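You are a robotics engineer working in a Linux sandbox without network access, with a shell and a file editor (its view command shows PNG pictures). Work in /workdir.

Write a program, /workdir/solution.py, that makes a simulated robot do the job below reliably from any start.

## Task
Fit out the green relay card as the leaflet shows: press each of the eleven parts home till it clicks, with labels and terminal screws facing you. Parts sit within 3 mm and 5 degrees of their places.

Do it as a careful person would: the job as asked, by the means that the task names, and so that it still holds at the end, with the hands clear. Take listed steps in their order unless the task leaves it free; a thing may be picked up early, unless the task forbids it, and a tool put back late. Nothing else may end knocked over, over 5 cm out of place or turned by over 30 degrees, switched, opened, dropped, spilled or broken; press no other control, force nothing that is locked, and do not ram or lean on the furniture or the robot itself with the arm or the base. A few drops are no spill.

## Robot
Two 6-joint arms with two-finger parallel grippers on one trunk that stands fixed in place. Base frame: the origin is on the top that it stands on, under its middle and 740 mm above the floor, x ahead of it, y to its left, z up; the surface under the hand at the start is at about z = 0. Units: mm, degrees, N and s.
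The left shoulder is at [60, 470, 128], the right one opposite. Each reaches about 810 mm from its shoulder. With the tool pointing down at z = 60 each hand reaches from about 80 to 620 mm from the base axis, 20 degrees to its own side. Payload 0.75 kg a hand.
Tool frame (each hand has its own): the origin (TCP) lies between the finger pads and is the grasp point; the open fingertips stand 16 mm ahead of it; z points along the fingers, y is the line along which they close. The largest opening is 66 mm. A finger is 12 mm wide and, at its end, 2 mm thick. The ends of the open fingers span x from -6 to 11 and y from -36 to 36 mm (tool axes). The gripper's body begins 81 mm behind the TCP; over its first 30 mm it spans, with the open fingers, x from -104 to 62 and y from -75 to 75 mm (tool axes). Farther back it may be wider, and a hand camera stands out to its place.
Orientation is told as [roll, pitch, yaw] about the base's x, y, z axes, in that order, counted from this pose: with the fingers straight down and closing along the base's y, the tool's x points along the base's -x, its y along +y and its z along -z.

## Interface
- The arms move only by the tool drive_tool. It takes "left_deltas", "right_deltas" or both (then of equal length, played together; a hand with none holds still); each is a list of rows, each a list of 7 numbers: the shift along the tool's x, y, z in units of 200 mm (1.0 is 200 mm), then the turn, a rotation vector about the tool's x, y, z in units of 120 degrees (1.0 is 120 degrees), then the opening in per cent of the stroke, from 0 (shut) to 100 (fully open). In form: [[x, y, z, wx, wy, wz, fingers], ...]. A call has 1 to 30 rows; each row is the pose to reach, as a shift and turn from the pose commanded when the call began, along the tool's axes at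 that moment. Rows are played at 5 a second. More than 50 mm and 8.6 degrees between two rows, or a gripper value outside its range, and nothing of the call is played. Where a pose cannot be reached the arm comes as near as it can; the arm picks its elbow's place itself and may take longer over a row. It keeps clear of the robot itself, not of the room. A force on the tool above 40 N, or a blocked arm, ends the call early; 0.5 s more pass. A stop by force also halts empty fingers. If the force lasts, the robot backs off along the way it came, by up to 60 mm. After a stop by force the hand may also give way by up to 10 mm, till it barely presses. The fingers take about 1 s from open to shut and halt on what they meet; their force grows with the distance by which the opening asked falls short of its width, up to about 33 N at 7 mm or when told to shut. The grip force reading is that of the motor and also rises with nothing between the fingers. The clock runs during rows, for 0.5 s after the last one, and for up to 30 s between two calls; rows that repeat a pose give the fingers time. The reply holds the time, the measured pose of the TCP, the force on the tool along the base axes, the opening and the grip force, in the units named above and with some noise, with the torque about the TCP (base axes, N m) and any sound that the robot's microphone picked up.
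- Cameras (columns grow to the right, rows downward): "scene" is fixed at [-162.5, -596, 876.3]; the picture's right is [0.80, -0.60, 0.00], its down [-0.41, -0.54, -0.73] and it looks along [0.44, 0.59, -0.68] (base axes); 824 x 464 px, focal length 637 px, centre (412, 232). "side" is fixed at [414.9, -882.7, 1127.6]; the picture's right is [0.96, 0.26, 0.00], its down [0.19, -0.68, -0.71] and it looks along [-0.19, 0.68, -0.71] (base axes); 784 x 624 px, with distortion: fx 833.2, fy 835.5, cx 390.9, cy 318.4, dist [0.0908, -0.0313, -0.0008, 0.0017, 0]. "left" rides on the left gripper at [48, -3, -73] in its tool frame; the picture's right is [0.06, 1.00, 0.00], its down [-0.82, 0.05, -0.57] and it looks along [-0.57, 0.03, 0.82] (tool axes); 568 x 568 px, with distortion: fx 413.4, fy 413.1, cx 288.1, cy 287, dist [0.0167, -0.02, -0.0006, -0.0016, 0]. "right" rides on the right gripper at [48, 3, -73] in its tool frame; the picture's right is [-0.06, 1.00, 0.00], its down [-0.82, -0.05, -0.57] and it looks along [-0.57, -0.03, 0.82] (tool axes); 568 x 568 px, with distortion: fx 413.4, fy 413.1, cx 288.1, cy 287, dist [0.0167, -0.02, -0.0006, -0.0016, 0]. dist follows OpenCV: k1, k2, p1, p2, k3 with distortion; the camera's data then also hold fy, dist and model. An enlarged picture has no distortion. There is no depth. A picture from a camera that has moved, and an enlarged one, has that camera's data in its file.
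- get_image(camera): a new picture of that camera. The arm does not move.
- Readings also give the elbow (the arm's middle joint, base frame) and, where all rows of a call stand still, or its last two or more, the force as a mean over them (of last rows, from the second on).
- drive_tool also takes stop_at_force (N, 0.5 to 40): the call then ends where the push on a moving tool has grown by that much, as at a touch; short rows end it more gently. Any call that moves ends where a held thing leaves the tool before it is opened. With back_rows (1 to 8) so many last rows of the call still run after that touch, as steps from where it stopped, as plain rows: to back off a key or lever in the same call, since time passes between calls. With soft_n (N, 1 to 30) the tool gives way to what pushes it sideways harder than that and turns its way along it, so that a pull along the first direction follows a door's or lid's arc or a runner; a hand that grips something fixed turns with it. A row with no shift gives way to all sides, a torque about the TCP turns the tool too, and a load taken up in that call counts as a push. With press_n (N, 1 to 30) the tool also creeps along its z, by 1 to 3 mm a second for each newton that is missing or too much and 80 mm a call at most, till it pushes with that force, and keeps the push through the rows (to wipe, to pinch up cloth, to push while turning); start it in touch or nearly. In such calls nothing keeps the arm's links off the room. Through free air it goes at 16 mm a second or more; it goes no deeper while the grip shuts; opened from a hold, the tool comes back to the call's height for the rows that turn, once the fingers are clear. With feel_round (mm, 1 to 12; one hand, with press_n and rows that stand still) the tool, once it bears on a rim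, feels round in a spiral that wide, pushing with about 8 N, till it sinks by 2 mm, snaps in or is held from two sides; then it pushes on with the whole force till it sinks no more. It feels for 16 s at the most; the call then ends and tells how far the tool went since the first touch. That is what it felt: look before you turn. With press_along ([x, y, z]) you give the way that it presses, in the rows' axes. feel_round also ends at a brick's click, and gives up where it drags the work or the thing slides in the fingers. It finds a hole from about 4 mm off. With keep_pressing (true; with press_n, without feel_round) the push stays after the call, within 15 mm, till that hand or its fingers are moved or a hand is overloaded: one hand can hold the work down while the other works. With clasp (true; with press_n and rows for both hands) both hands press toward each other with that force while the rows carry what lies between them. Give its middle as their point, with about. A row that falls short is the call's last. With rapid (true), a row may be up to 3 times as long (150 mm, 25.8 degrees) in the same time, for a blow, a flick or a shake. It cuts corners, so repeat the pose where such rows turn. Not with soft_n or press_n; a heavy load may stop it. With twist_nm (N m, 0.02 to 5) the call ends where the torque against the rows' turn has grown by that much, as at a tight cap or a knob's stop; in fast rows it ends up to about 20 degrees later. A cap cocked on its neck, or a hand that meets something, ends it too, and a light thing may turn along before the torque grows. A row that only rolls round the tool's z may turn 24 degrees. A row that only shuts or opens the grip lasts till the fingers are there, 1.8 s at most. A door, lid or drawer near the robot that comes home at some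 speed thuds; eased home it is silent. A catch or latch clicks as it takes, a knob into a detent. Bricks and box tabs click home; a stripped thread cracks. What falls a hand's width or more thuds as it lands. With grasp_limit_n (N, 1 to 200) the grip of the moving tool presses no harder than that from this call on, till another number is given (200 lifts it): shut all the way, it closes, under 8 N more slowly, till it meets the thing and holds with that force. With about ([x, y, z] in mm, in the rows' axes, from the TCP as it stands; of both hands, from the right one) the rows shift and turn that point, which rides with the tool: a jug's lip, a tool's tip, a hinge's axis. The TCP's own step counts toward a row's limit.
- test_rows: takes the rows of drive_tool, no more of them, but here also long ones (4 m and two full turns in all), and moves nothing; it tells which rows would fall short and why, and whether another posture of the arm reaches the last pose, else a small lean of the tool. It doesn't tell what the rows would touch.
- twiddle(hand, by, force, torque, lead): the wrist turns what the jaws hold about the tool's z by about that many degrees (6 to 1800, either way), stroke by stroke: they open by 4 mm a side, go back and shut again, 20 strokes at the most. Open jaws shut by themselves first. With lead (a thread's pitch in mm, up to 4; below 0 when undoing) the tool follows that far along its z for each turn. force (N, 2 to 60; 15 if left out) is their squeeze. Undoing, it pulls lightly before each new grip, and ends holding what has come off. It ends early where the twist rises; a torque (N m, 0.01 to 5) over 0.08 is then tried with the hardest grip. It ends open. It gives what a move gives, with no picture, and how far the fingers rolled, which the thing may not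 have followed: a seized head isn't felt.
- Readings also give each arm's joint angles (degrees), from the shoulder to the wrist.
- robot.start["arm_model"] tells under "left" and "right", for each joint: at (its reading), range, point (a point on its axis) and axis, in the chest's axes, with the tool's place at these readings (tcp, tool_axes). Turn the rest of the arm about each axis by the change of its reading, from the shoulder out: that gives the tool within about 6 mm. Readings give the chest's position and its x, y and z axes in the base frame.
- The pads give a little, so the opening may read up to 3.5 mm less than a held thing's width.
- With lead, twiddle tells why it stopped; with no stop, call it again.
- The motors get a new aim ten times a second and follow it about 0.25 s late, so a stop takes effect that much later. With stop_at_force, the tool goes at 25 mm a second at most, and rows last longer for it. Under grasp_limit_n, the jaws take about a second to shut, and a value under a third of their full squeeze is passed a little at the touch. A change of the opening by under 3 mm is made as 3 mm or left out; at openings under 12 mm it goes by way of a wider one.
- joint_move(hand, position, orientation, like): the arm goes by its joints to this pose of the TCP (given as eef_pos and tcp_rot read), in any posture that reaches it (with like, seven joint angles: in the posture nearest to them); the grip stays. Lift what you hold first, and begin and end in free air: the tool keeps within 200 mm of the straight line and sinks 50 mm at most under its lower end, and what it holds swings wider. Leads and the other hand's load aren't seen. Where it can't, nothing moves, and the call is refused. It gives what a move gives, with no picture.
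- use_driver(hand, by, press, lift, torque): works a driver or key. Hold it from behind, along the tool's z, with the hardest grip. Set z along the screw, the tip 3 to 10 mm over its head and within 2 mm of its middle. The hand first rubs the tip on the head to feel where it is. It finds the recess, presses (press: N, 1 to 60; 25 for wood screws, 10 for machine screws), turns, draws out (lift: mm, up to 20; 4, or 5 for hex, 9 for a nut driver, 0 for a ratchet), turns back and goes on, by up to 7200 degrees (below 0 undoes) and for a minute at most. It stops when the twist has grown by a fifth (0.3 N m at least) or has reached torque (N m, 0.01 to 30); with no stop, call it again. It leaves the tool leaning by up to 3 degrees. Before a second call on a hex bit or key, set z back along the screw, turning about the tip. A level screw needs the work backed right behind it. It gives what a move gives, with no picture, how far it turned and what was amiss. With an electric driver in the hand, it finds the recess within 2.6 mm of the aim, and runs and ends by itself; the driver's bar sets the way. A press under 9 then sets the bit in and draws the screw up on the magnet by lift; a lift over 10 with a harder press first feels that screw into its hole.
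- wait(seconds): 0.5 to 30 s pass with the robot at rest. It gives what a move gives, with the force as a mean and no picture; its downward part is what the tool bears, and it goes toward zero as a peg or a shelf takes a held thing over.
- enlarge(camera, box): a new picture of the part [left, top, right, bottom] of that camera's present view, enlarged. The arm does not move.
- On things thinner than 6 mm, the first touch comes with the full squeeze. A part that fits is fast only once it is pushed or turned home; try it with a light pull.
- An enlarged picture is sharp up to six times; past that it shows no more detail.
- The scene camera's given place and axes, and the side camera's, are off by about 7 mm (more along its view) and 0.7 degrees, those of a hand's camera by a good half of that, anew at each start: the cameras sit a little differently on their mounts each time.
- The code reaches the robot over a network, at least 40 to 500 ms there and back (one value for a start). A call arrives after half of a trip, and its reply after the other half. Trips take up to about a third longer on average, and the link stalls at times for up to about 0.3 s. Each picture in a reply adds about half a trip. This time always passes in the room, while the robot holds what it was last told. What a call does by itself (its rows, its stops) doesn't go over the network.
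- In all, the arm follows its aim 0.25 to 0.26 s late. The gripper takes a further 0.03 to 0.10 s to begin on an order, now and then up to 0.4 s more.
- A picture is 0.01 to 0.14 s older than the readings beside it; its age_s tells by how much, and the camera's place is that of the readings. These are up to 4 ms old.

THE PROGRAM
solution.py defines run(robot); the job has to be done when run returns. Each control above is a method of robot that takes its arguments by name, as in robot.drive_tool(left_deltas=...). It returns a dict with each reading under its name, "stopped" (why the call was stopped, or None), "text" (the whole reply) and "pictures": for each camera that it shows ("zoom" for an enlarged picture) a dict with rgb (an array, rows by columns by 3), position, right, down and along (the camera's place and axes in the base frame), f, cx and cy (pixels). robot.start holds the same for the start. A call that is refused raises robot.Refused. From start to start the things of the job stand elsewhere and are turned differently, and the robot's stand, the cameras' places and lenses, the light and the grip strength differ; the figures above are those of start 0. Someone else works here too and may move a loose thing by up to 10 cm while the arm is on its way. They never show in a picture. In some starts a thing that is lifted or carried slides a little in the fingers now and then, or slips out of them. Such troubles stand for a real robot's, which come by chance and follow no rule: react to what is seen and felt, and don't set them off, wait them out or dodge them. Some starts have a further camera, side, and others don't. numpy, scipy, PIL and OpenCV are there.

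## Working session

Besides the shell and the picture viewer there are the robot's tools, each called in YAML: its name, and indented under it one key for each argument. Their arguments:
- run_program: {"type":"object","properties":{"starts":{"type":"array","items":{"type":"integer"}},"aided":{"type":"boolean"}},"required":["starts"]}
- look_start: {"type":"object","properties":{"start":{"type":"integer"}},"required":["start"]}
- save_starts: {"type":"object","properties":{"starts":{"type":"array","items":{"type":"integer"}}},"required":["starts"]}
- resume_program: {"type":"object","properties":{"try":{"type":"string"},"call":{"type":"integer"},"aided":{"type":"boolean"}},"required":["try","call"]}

Start 0 reads:
time_s: 0.0
left_eef_pos: [337.2, 455.3, 258.1]
left_tcp_rot: [0.0, 0.7, 0.0]
left_contact_force: [-0.4, 0.2, 0.1]
left_moment: [-0.01, -0.03, -0.04]
left_finger_gap: 66.0
left_finger_force: 0.0
left_joint angles: [3.0, -14.7, 0.0, 100.0, 0.1, 95.5, 3.0]
left_elbow: [41.1, 471.0, 433.1]
right_eef_pos: [395.4, -469.7, 203.3]
right_tcp_rot: [-0.2, 0.8, 0.1]
right_contact_force: [0.2, 0.7, 0.3]
right_moment: [-0.02, 0.02, 0.0]
right_finger_gap: 66.0
right_finger_force: 0.1
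right_joint angles: [0.1, -3.8, 0.0, 99.2, -0.2, 85.4, 0.0]
right_elbow: [99.9, -470.0, 431.1]
chest position: [-0.1, -0.0, 128.1]
chest axes: [[1.0, 0.0, 0.0], [0.0, 1.0, 0.0], [0.0, 0.0, 1.0]]
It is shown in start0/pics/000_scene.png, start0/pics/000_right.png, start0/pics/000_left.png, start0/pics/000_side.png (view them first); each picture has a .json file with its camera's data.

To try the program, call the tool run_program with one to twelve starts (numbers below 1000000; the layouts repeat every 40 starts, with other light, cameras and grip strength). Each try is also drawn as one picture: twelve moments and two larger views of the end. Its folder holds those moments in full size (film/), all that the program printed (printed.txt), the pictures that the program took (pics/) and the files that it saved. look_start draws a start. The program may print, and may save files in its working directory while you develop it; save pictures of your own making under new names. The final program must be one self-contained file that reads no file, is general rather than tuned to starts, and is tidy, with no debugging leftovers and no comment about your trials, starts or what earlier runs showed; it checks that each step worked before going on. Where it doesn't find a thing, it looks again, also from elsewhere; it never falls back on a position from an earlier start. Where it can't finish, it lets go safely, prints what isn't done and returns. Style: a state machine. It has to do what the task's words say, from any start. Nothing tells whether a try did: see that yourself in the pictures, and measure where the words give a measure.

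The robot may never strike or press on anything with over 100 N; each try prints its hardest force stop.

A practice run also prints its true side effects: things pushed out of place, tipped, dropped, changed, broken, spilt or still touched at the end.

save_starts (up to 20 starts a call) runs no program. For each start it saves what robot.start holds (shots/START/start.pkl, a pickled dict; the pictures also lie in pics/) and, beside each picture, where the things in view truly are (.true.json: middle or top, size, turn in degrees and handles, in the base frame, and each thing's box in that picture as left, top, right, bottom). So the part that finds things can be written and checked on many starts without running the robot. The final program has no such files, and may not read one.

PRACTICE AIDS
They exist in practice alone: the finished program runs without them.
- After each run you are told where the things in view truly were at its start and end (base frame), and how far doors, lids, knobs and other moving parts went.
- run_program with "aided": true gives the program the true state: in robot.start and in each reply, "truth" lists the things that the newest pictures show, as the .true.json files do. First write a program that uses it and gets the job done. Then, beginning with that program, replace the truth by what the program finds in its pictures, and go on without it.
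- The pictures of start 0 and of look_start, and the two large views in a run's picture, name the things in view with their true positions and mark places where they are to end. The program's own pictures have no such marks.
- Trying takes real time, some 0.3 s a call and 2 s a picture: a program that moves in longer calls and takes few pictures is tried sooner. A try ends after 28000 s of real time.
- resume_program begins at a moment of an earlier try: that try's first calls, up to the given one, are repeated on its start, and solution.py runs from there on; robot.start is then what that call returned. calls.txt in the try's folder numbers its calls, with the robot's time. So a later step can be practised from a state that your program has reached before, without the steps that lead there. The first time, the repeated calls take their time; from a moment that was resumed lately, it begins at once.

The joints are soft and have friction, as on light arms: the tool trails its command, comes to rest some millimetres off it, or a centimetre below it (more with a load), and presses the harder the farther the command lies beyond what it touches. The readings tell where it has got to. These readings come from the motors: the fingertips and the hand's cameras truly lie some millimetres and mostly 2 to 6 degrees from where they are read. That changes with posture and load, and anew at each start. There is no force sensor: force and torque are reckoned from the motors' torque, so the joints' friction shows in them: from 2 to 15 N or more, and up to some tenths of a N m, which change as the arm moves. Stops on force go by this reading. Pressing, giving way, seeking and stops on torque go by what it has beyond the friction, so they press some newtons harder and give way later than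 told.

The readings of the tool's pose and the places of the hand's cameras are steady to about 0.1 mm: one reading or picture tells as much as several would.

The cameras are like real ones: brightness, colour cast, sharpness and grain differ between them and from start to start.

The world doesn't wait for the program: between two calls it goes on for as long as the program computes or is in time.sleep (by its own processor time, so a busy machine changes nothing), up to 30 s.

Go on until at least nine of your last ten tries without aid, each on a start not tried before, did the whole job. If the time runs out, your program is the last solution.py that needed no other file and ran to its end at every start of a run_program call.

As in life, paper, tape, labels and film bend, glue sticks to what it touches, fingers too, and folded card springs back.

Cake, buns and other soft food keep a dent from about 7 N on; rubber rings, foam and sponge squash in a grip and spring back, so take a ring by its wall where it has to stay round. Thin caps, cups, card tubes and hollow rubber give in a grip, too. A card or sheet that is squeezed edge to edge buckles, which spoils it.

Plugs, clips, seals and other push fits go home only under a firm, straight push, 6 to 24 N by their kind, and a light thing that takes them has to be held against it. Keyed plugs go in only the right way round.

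```bash
cd /workdir; ls -laR . | head -50; cat start0/pics/*.json; nproc; free -g; python3 -V
```

```text
.:
total 16
drwxr-xr-x  4 agent agent 4096 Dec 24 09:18 .
drwxr-xr-x 22 root  root  4096 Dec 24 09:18 ..
drwxr-xr-x  2 agent agent 4096 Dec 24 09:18 pics
drwxr-xr-x  3 agent agent 4096 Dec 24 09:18 start0

./pics:
total 8
drwxr-xr-x 2 agent agent 4096 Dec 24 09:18 .
drwxr-xr-x 4 agent agent 4096 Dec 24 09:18 ..

./start0:
total 12
drwxr-xr-x 3 agent agent 4096 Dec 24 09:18 .
drwxr-xr-x 4 agent agent 4096 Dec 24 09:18 ..
drwxr-xr-x 2 agent agent 4096 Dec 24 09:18 pics

./start0/pics:
total 2080
drwxr-xr-x 2 agent agent   4096 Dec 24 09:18 .
drwxr-xr-x 3 agent agent   4096 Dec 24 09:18 ..
-rw-r--r-- 1 agent agent    271 Jan  1  1970 000_left.json
-rw-r--r-- 1 agent agent 326156 Jan  1  1970 000_left.png
-rw-r--r-- 1 agent agent    276 Jan  1  1970 000_right.json
-rw-r--r-- 1 agent agent 443283 Jan  1  1970 000_right.png
-rw-r--r-- 1 agent agent    195 Jan  1  1970 000_scene.json
-rw-r--r-- 1 agent agent 570348 Jan  1  1970 000_scene.png
-rw-r--r-- 1 agent agent    271 Jan  1  1970 000_side.json
-rw-r--r-- 1 agent agent 756207 Jan  1  1970 000_side.png
{"position": [290.1, 452.4, 331.9], "right": [-0.061, 0.9981, 0.0015], "down": [0.8242, 0.0495, 0.5641], "along": [0.563, 0.0356, -0.8257], "f": 413.4, "cx": 288.1, "cy": 287.0, "fy": 413.1, "dist": [0.0167, -0.02, -0.0006, -0.0016, 0], "model": "radial", "age_s": 0.103}{"position": [348.3, -468.1, 276.8], "right": [0.0574, 0.9983, -0.0024], "down": [0.8254, -0.0461, 0.5627], "along": [0.5616, -0.0343, -0.8266], "f": 413.4, "cx": 288.1, "cy": 287.0, "fy": 413.1, "dist": [0.0167, -0.02, -0.0006, -0.0016, 0], "model": "radial", "age_s": 0.119}{"position": [-162.5, -596.0, 876.3], "right": [0.8004, -0.5994, 0.0], "down": [-0.4068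, -0.5432, -0.7345], "along": [0.4403, 0.5879, -0.6786], "f": 637.4, "cx": 412.0, "cy": 232.0, "age_s": 0.1}{"position": [414.9, -882.7, 1127.6], "right": [0.9648, 0.263, 0.0], "down": [0.186, -0.6823, -0.707], "along": [-0.186, 0.6821, -0.7072], "f": 833.2, "cx": 390.9, "cy": 318.4, "fy": 835.5, "dist": [0.0908, -0.0313, -0.0008, 0.0017, 0], "model": "radial", "age_s": 0.105}2
               total        used        free      shared  buff/cache   available
Mem:               3           0           3           0           0           3
Swap:              0           0           0
Python 3.13.15
```

View /workdir/start0/pics/000_scene.png

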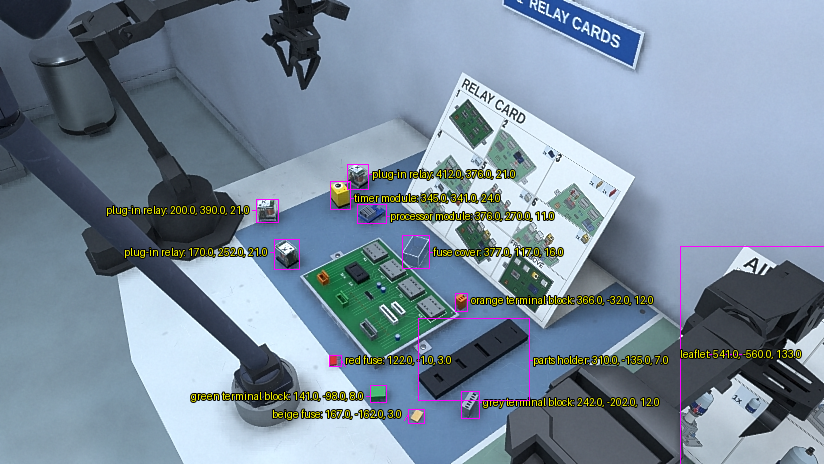

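View /workdir/start0/pics/000_right.png

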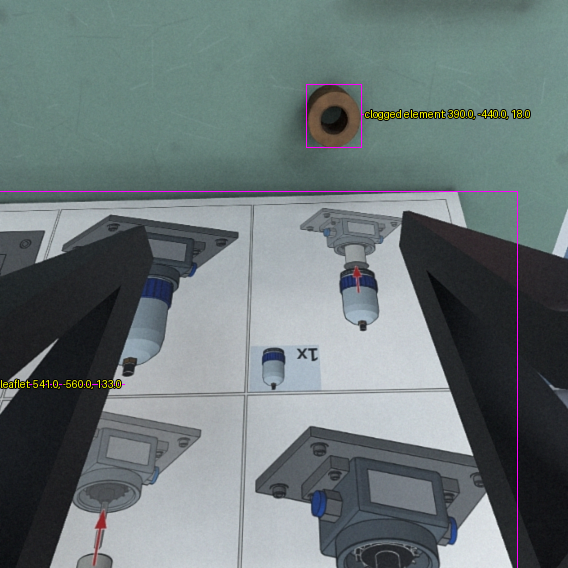

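View /workdir/start0/pics/000_left.png

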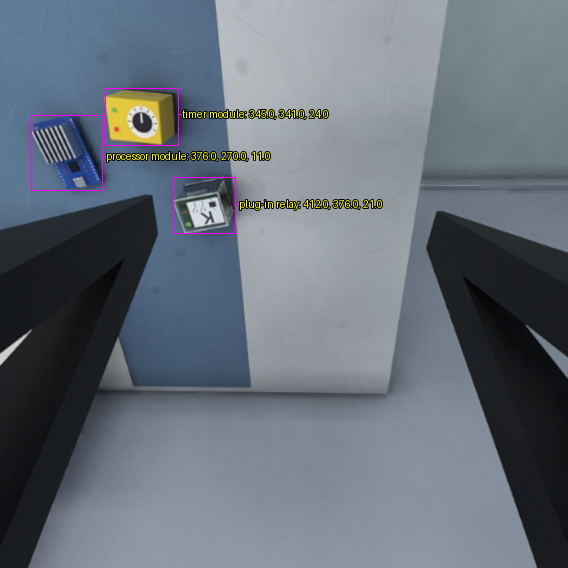

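View /workdir/start0/pics/000_side.png

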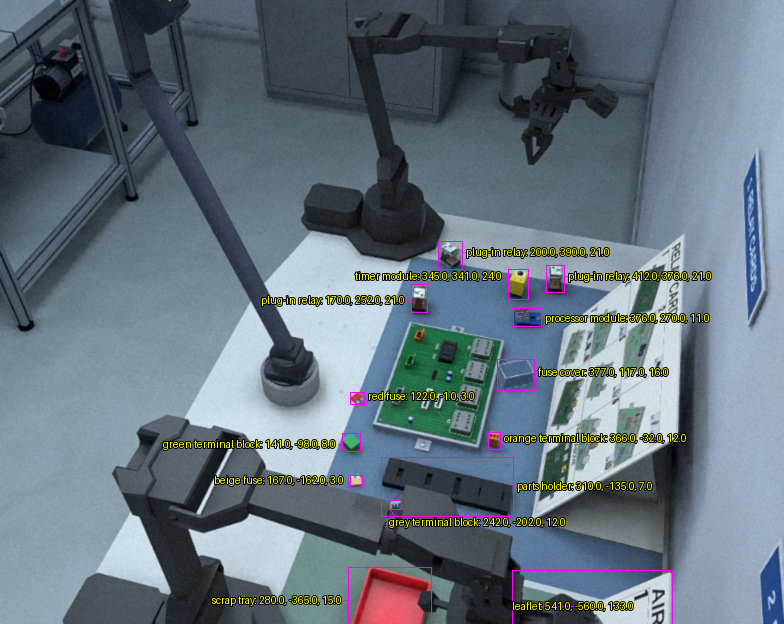

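save_starts:
  starts: [0,1,2,3,4,5,6,7,8,9,10,11,12,13,14,15,16,17,18,19]

```text
shots/0: start.pkl, pics/000_scene.true.json, pics/000_right.true.json, pics/000_left.true.json, pics/000_side.true.json
shots/1: start.pkl, pics/000_scene.true.json, pics/000_right.true.json, pics/000_left.true.json, pics/000_side.true.json
shots/2: start.pkl, pics/000_scene.true.json, pics/000_right.true.json, pics/000_left.true.json, pics/000_side.true.json
shots/3: start.pkl, pics/000_scene.true.json, pics/000_right.true.json, pics/000_left.true.json, pics/000_side.true.json
shots/4: start.pkl, pics/000_scene.true.json, pics/000_right.true.json, pics/000_left.true.json, pics/000_side.true.json
shots/5: start.pkl, pics/000_scene.true.json, pics/000_right.true.json, pics/000_left.true.json, pics/000_side.true.json
shots/6: start.pkl, pics/000_scene.true.json, pics/000_right.true.json, pics/000_left.true.json, pics/000_side.true.json
shots/7: start.pkl, pics/000_scene.true.json, pics/000_right.true.json, pics/000_left.true.json, pics/000_side.true.json
shots/8: start.pkl, pics/000_scene.true.json, pics/000_right.true.json, pics/000_left.true.json, pics/000_side.true.json
shots/9: start.pkl, pics/000_scene.true.json, pics/000_right.true.json, pics/000_left.true.json, pics/000_side.true.json
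shots/10: start.pkl, pics/000_scene.true.json, pics/000_right.true.json, pics/000_left.true.json, pics/000_side.true.json
shots/11: start.pkl, pics/000_scene.true.json, pics/000_right.true.json, pics/000_left.true.json, pics/000_side.true.json
shots/12: start.pkl, pics/000_scene.true.json, pics/000_right.true.json, pics/000_left.true.json, pics/000_side.true.json
shots/13: start.pkl, pics/000_scene.true.json, pics/000_right.true.json, pics/000_left.true.json, pics/000_side.true.json
shots/14: start.pkl, pics/000_scene.true.json, pics/000_right.true.json, pics/000_left.true.json, pics/000_side.true.json
shots/15: start.pkl, pics/000_scene.true.json, pics/000_right.true.json, pics/000_left.true.json, pics/000_side.true.json
shots/16: start.pkl, pics/000_scene.true.json, pics/000_right.true.json, pics/000_left.true.json, pics/000_side.true.json
shots/17: start.pkl, pics/000_scene.true.json, pics/000_right.true.json, pics/000_left.true.json, pics/000_side.true.json
shots/18: start.pkl, pics/000_scene.true.json, pics/000_right.true.json, pics/000_left.true.json, pics/000_side.true.json
shots/19: start.pkl, pics/000_scene.true.json, pics/000_right.true.json, pics/000_left.true.json, pics/000_side.true.json
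```

```bash
cd /workdir; ls -la shots/0 shots/0/pics; cat shots/0/pics/000_scene.true.json; echo; cat shots/0/pics/000_side.true.json; python3 -c "
import pickle
d=pickle.load(open('shots/0/start.pkl','rb'))
for k,v in d.items():
    if k=='pictures':
        for c,p in v.items(): print(c,{a:(b.shape if a=='rgb' else b) for a,b in p.items()})
    else: print(k,':',v)
"; pip list 2>/dev/null
```

```text
shots/0:
total 4464
drwxr-xr-x  3 agent agent    4096 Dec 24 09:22 .
drwxr-xr-x 22 agent agent    4096 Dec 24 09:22 ..
drwxr-xr-x  2 agent agent    4096 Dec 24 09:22 pics
-rw-r--r--  1 agent agent 4555726 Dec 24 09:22 start.pkl

shots/0/pics:
total 2152
drwxr-xr-x 2 agent agent   4096 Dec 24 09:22 .
drwxr-xr-x 3 agent agent   4096 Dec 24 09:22 ..
-rw-r--r-- 1 agent agent    271 Jan  1  1970 000_left.json
-rw-r--r-- 1 agent agent 341861 Jan  1  1970 000_left.png
-rw-r--r-- 1 agent agent   2206 Jan  1  1970 000_left.true.json
-rw-r--r-- 1 agent agent    276 Jan  1  1970 000_right.json
-rw-r--r-- 1 agent agent 469131 Jan  1  1970 000_right.png
-rw-r--r-- 1 agent agent   2177 Jan  1  1970 000_right.true.json
-rw-r--r-- 1 agent agent    195 Jan  1  1970 000_scene.json
-rw-r--r-- 1 agent agent 572850 Jan  1  1970 000_scene.png
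-rw-r--r-- 1 agent agent   2498 Jan  1  1970 000_scene.true.json
-rw-r--r-- 1 agent agent    271 Jan  1  1970 000_side.json
-rw-r--r-- 1 agent agent 773995 Jan  1  1970 000_side.png
-rw-r--r-- 1 agent agent   2527 Jan  1  1970 000_side.true.json
{"time_s": 0.0, "things": [{"name": "plug-in relay", "centre": [412.0, 376.0, 21.0], "size": [36.0, 28.0, 42.0], "yaw": -79.0, "tilt": 0, "foot_top_z": [0.0, 42.0], "box": [347, 164, 368, 189]}, {"name": "plug-in relay", "centre": [170.0, 252.0, 21.0], "size": [36.0, 28.0, 42.0], "yaw": 99.0, "tilt": 0, "foot_top_z": [0.0, 42.0], "box": [274, 239, 299, 269]}, {"name": "plug-in relay", "centre": [200.0, 390.0, 21.0], "size": [36.0, 28.0, 42.0], "yaw": -32.0, "tilt": 0, "foot_top_z": [0.0, 42.0], "box": [256, 199, 278, 222]}, {"name": "timer module", "centre": [345.0, 341.0, 24.0], "size": [36.0, 28.0, 47.0], "yaw": 84.0, "tilt": 0, "foot_top_z": [0.0, 47.0], "box": [330, 181, 350, 209]}, {"name": "processor module", "centre": [376.0, 270.0, 11.0], "size": [52.0, 32.0, 22.0], "yaw": 11.0, "tilt": 0, "foot_top_z": [0.0, 22.0], "box": [357, 204, 386, 223]}, {"name": "orange terminal block", "centre": [366.0, -32.0, 12.0], "size": [15.0, 15.0, 24.0], "yaw": -176.0, "tilt": 0, "foot_top_z": [0.0, 25.0], "box": [455, 293, 467, 311]}, {"name": "green terminal block", "centre": [141.0, -98.0, 8.0], "size": [20.0, 15.0, 24.0], "yaw": -123.0, "tilt": 90, "foot_top_z": [0.0, 15.0], "box": [370, 385, 386, 402]}, {"name": "grey terminal block", "centre": [242.0, -202.0, 12.0], "size": [30.0, 15.0, 24.0], "yaw": -157.0, "tilt": 0, "foot_top_z": [0.0, 25.0], "box": [461, 391, 479, 418]}, {"name": "red fuse", "centre": [122.0, -1.0, 3.0], "size": [5.0, 19.0, 19.0], "yaw": 149.0, "tilt": 90, "foot_top_z": [0.0, 5.0], "box": [329, 355, 341, 366]},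 {"name": "beige fuse", "centre": [167.0, -162.0, 3.0], "size": [5.0, 19.0, 19.0], "yaw": -67.0, "tilt": 90, "foot_top_z": [0.0, 5.0], "box": [408, 409, 424, 423]}, {"name": "fuse cover", "centre": [377.0, 117.0, 16.0], "size": [53.0, 33.0, 31.0], "yaw": 30.0, "tilt": 0, "foot_top_z": [0.0, 31.0], "box": [402, 235, 429, 268]}, {"name": "clogged element", "centre": [390.0, -440.0, 18.0], "size": [30.0, 30.0, 36.0], "yaw": 90.0, "tilt": 0, "foot_top_z": [0.0, 36.0]}, {"name": "leaflet", "centre": [541.0, -560.0, 133.0], "size": [420.0, 193.0, 265.0], "yaw": -90.0, "tilt": 0, "foot_top_z": [0.0, 265.0], "box": [680, 246, 824, 464]}, {"name": "scrap tray", "centre": [280.0, -365.0, 15.0], "size": [110.0, 90.0, 30.0], "yaw": -90.0, "tilt": 0, "foot_top_z": [0.0, 30.0]}, {"name": "parts holder", "centre": [310.0, -135.0, 7.0], "size": [48.0, 200.0, 13.0], "yaw": -90.0, "tilt": 0, "foot_top_z": [0.0, 13.0], "box": [418, 318, 529, 400]}]}
{"time_s": 0.0, "things": [{"name": "plug-in relay", "centre": [412.0, 376.0, 21.0], "size": [36.0, 28.0, 42.0], "yaw": -79.0, "tilt": 0, "foot_top_z": [0.0, 42.0], "box": [546, 265, 564, 292]}, {"name": "plug-in relay", "centre": [170.0, 252.0, 21.0], "size": [36.0, 28.0, 42.0], "yaw": 99.0, "tilt": 0, "foot_top_z": [0.0, 42.0], "box": [411, 284, 427, 312]}, {"name": "plug-in relay", "centre": [200.0, 390.0, 21.0], "size": [36.0, 28.0, 42.0], "yaw": -32.0, "tilt": 0, "foot_top_z": [0.0, 42.0], "box": [438, 241, 462, 269]}, {"name": "timer module", "centre": [345.0, 341.0, 24.0], "size": [36.0, 28.0, 47.0], "yaw": 84.0, "tilt": 0, "foot_top_z": [0.0, 47.0], "box": [508, 269, 528, 299]}, {"name": "processor module", "centre": [376.0, 270.0, 11.0], "size": [52.0, 32.0, 22.0], "yaw": 11.0, "tilt": 0, "foot_top_z": [0.0, 22.0], "box": [513, 308, 541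, 326]}, {"name": "orange terminal block", "centre": [366.0, -32.0, 12.0], "size": [15.0, 15.0, 24.0], "yaw": -176.0, "tilt": 0, "foot_top_z": [0.0, 25.0], "box": [488, 432, 500, 449]}, {"name": "green terminal block", "centre": [141.0, -98.0, 8.0], "size": [20.0, 15.0, 24.0], "yaw": -123.0, "tilt": 90, "foot_top_z": [0.0, 15.0], "box": [342, 433, 360, 451]}, {"name": "grey terminal block", "centre": [242.0, -202.0, 12.0], "size": [30.0, 15.0, 24.0], "yaw": -157.0, "tilt": 0, "foot_top_z": [0.0, 25.0], "box": [389, 500, 401, 509]}, {"name": "red fuse", "centre": [122.0, -1.0, 3.0], "size": [5.0, 19.0, 19.0], "yaw": 149.0, "tilt": 90, "foot_top_z": [0.0, 5.0], "box": [350, 392, 364, 404]}, {"name": "beige fuse", "centre": [167.0, -162.0, 3.0], "size": [5.0, 19.0, 19.0], "yaw": -67.0, "tilt": 90, "foot_top_z": [0.0, 5.0], "box": [350, 475, 362, 487]}, {"name": "fuse cover", "centre": [377.0, 117.0, 16.0], "size": [53.0, 33.0, 31.0], "yaw": 30.0, "tilt": 0, "foot_top_z": [0.0, 31.0], "box": [497, 359, 534, 390]}, {"name": "clogged element", "centre": [390.0, -440.0, 18.0], "size": [30.0, 30.0, 36.0], "yaw": 90.0, "tilt": 0, "foot_top_z": [0.0, 36.0]}, {"name": "leaflet", "centre": [541.0, -560.0, 133.0], "size": [420.0, 193.0, 265.0], "yaw": -90.0, "tilt": 0, "foot_top_z": [0.0, 265.0], "box": [512, 570, 672, 641]}, {"name": "scrap tray", "centre": [280.0, -365.0, 15.0], "size": [110.0, 90.0, 30.0], "yaw": -90.0, "tilt": 0, "foot_top_z": [0.0, 30.0], "box": [348, 567, 431, 638]}, {"name": "parts holder", "centre": [310.0, -135.0, 7.0], "size": [48.0, 200.0, 13.0], "yaw": -90.0, "tilt": 0, "foot_top_z": [0.0, 13.0], "box": [381, 457, 513, 516]}]}stopped : None
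text : time_s: 0.0
left_eef_pos: [337.2, 455.3, 258.1]
left_tcp_rot: [0.0, 0.7, 0.0]
left_contact_force: [-0.4, 0.2, 0.1]
left_moment: [-0.01, -0.03, -0.04]
left_finger_gap: 66.0
left_finger_force: 0.0
left_joint angles: [3.0, -14.7, 0.0, 100.0, 0.1, 95.5, 3.0]
left_elbow: [41.1, 471.0, 433.1]
right_eef_pos: [395.4, -469.7, 203.3]
right_tcp_rot: [-0.2, 0.8, 0.1]
right_contact_force: [0.2, 0.7, 0.3]
right_moment: [-0.02, 0.02, 0.0]
right_finger_gap: 66.0
right_finger_force: 0.1
right_joint angles: [0.1, -3.8, 0.0, 99.2, -0.2, 85.4, 0.0]
right_elbow: [99.9, -470.0, 431.1]
chest position: [-0.1, -0.0, 128.1]
chest axes: [[1.0, 0.0, 0.0], [0.0, 1.0, 0.0], [0.0, 0.0, 1.0]]
time_s : 0.0
left_eef_pos : [337.2, 455.3, 258.1]
left_tcp_rot : [0.0, 0.7, 0.0]
left_contact_force : [-0.4, 0.2, 0.1]
left_moment : [-0.01, -0.03, -0.04]
left_finger_gap : 66.0
left_finger_force : 0.0
left_joint angles : [3.0, -14.7, 0.0, 100.0, 0.1, 95.5, 3.0]
left_elbow : [41.1, 471.0, 433.1]
right_eef_pos : [395.4, -469.7, 203.3]
right_tcp_rot : [-0.2, 0.8, 0.1]
right_contact_force : [0.2, 0.7, 0.3]
right_moment : [-0.02, 0.02, 0.0]
right_finger_gap : 66.0
right_finger_force : 0.1
right_joint angles : [0.1, -3.8, 0.0, 99.2, -0.2, 85.4, 0.0]
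right_elbow : [99.9, -470.0, 431.1]
chest position : [-0.1, -0.0, 128.1]
chest axes : [[1.0, 0.0, 0.0], [0.0, 1.0, 0.0], [0.0, 0.0, 1.0]]
scene {'position': array([-162.5, -596. ,  876.3]), 'right': array([ 0.8004, -0.5994,  0.    ]), 'down': array([-0.4068, -0.5432, -0.7345]), 'along': array([ 0.4403,  0.5879, -0.6786]), 'f': 637.4, 'cx': 412.0, 'cy': 232.0, 'age_s': 0.1, 'rgb': (464, 824, 3)}
right {'position': array([ 348.3, -468.1,  276.8]), 'right': array([ 0.0574,  0.9983, -0.0024]), 'down': array([ 0.8254, -0.0461,  0.5627]), 'along': array([ 0.5616, -0.0343, -0.8266]), 'f': 413.4, 'cx': 288.1, 'cy': 287.0, 'fy': 413.1, 'dist': array([ 0.0167, -0.02  , -0.0006, -0.0016,  0.    ]), 'model': 'radial', 'age_s': 0.119, 'rgb': (568, 568, 3)}
left {'position': array([290.1, 452.4, 331.9]), 'right': array([-0.061 ,  0.9981,  0.0015]), 'down': array([0.8242, 0.0495, 0.5641]), 'along': array([ 0.563 ,  0.0356, -0.8257]), 'f': 413.4, 'cx': 288.1, 'cy': 287.0, 'fy': 413.1, 'dist': array([ 0.0167, -0.02  , -0.0006, -0.0016,  0.    ]), 'model': 'radial', 'age_s': 0.103, 'rgb': (568, 568, 3)}
side {'position': array([ 414.9, -882.7, 1127.6]), 'right': array([0.9648, 0.263 , 0.    ]), 'down': array([ 0.186 , -0.6823, -0.707 ]), 'along': array([-0.186 ,  0.6821, -0.7072]), 'f': 833.2, 'cx': 390.9, 'cy': 318.4, 'fy': 835.5, 'dist': array([ 0.0908, -0.0313, -0.0008,  0.0017,  0.    ]), 'model': 'radial', 'age_s': 0.105, 'rgb': (624, 784, 3)}
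arm_model : {'left': {'at': [2.97, -14.74, 0.0, 100.02, 0.06, 95.49, 2.95], 'range': [[-175.0, 175.0], [-104.0, 70.0], [0.0, 0.0], [2.0, 178.0], [-175.0, 175.0], [-105.0, 126.0], [-175.0, 175.0]], 'point': [[60.0, 470.0, -48.0], [60.0, 470.0, 0.0], [60.0, 470.0, 0.0], [41.3, 471.0, 305.3], [240.4, 460.6, 321.8], [339.9, 455.5, 330.0], [338.5, 455.4, 225.3]], 'axis': [[0.0, 0.0, -1.0], [0.0519, 0.9987, 0.0], [0.0, 0.0, 0.0], [0.0519, 0.9987, 0.0], [-0.9953, 0.0517, -0.0823], [0.052, 0.9986, -0.0011], [0.0135, 0.0004, 0.9999]], 'slides': [False, False, False, False, False, False, False], 'tcp': [337.3, 455.4, 130.3], 'tool_axes': [[-0.9999, -0.0003, 0.0127], [-0.0003, 1.0, -0.0004], [-0.0127, -0.0004, -0.9999]]}, 'right': {'at': [0.13, -3.76, 0.0, 99.19, -0.15, 85.45, 0.0], 'range': [[-175.0, 175.0], [-104.0, 70.0], [0.0, 0.0], [2.0, 178.0], [-175.0, 175.0], [-105.0, 126.0], [-175.0, 175.0]], 'point': [[60.0, -470.0, -48.0], [60.0, -470.0, 0.0], [60.0, -470.0, 0.0], [99.8, -469.9, 303.3], [298.9, -469.4, 284.4], [398.4, -469.2, 274.9], [396.8, -469.5, 170.2]], 'axis': [[0.0, 0.0, 1.0], [-0.0023, 1.0, 0.0], [0.0, 0.0, 0.0], [-0.0023, 1.0, 0.0], [0.9955, 0.0023, -0.0947], [-0.0026, 1.0, -0.0026], [-0.0154, -0.0027, -0.9999]], 'slides': [False, False, False, False, False, False, False], 'tcp': [395.4, -469.7, 75.2], 'tool_axes': [[-0.9999, -0.0017, 0.0146], [-0.0017, 1.0, -0.0027], [-0.0146, -0.0027, -0.9999]]}}
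```

save_starts:
  starts: [20,21,22,23,24,25,26,27,28,29,30,31,32,33,34,35,36,37,38,39]

```text
shots/20: start.pkl, pics/000_scene.true.json, pics/000_right.true.json, pics/000_left.true.json, pics/000_side.true.json
shots/21: start.pkl, pics/000_scene.true.json, pics/000_right.true.json, pics/000_left.true.json, pics/000_side.true.json
shots/22: start.pkl, pics/000_scene.true.json, pics/000_right.true.json, pics/000_left.true.json, pics/000_side.true.json
shots/23: start.pkl, pics/000_scene.true.json, pics/000_right.true.json, pics/000_left.true.json, pics/000_side.true.json
shots/24: start.pkl, pics/000_scene.true.json, pics/000_right.true.json, pics/000_left.true.json, pics/000_side.true.json
shots/25: start.pkl, pics/000_scene.true.json, pics/000_right.true.json, pics/000_left.true.json, pics/000_side.true.json
shots/26: start.pkl, pics/000_scene.true.json, pics/000_right.true.json, pics/000_left.true.json, pics/000_side.true.json
shots/27: start.pkl, pics/000_scene.true.json, pics/000_right.true.json, pics/000_left.true.json, pics/000_side.true.json
shots/28: start.pkl, pics/000_scene.true.json, pics/000_right.true.json, pics/000_left.true.json, pics/000_side.true.json
shots/29: start.pkl, pics/000_scene.true.json, pics/000_right.true.json, pics/000_left.true.json, pics/000_side.true.json
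shots/30: start.pkl, pics/000_scene.true.json, pics/000_right.true.json, pics/000_left.true.json, pics/000_side.true.json
shots/31: start.pkl, pics/000_scene.true.json, pics/000_right.true.json, pics/000_left.true.json, pics/000_side.true.json
shots/32: start.pkl, pics/000_scene.true.json, pics/000_right.true.json, pics/000_left.true.json, pics/000_side.true.json
shots/33: start.pkl, pics/000_scene.true.json, pics/000_right.true.json, pics/000_left.true.json, pics/000_side.true.json
shots/34: start.pkl, pics/000_scene.true.json, pics/000_right.true.json, pics/000_left.true.json, pics/000_side.true.json
shots/35: start.pkl, pics/000_scene.true.json, pics/000_right.true.json, pics/000_left.true.json, pics/000_side.true.json
shots/36: start.pkl, pics/000_scene.true.json, pics/000_right.true.json, pics/000_left.true.json, pics/000_side.true.json
shots/37: start.pkl, pics/000_scene.true.json, pics/000_right.true.json, pics/000_left.true.json, pics/000_side.true.json
shots/38: start.pkl, pics/000_scene.true.json, pics/000_right.true.json, pics/000_left.true.json, pics/000_side.true.json
shots/39: start.pkl, pics/000_scene.true.json, pics/000_right.true.json, pics/000_left.true.json, pics/000_side.true.json
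```

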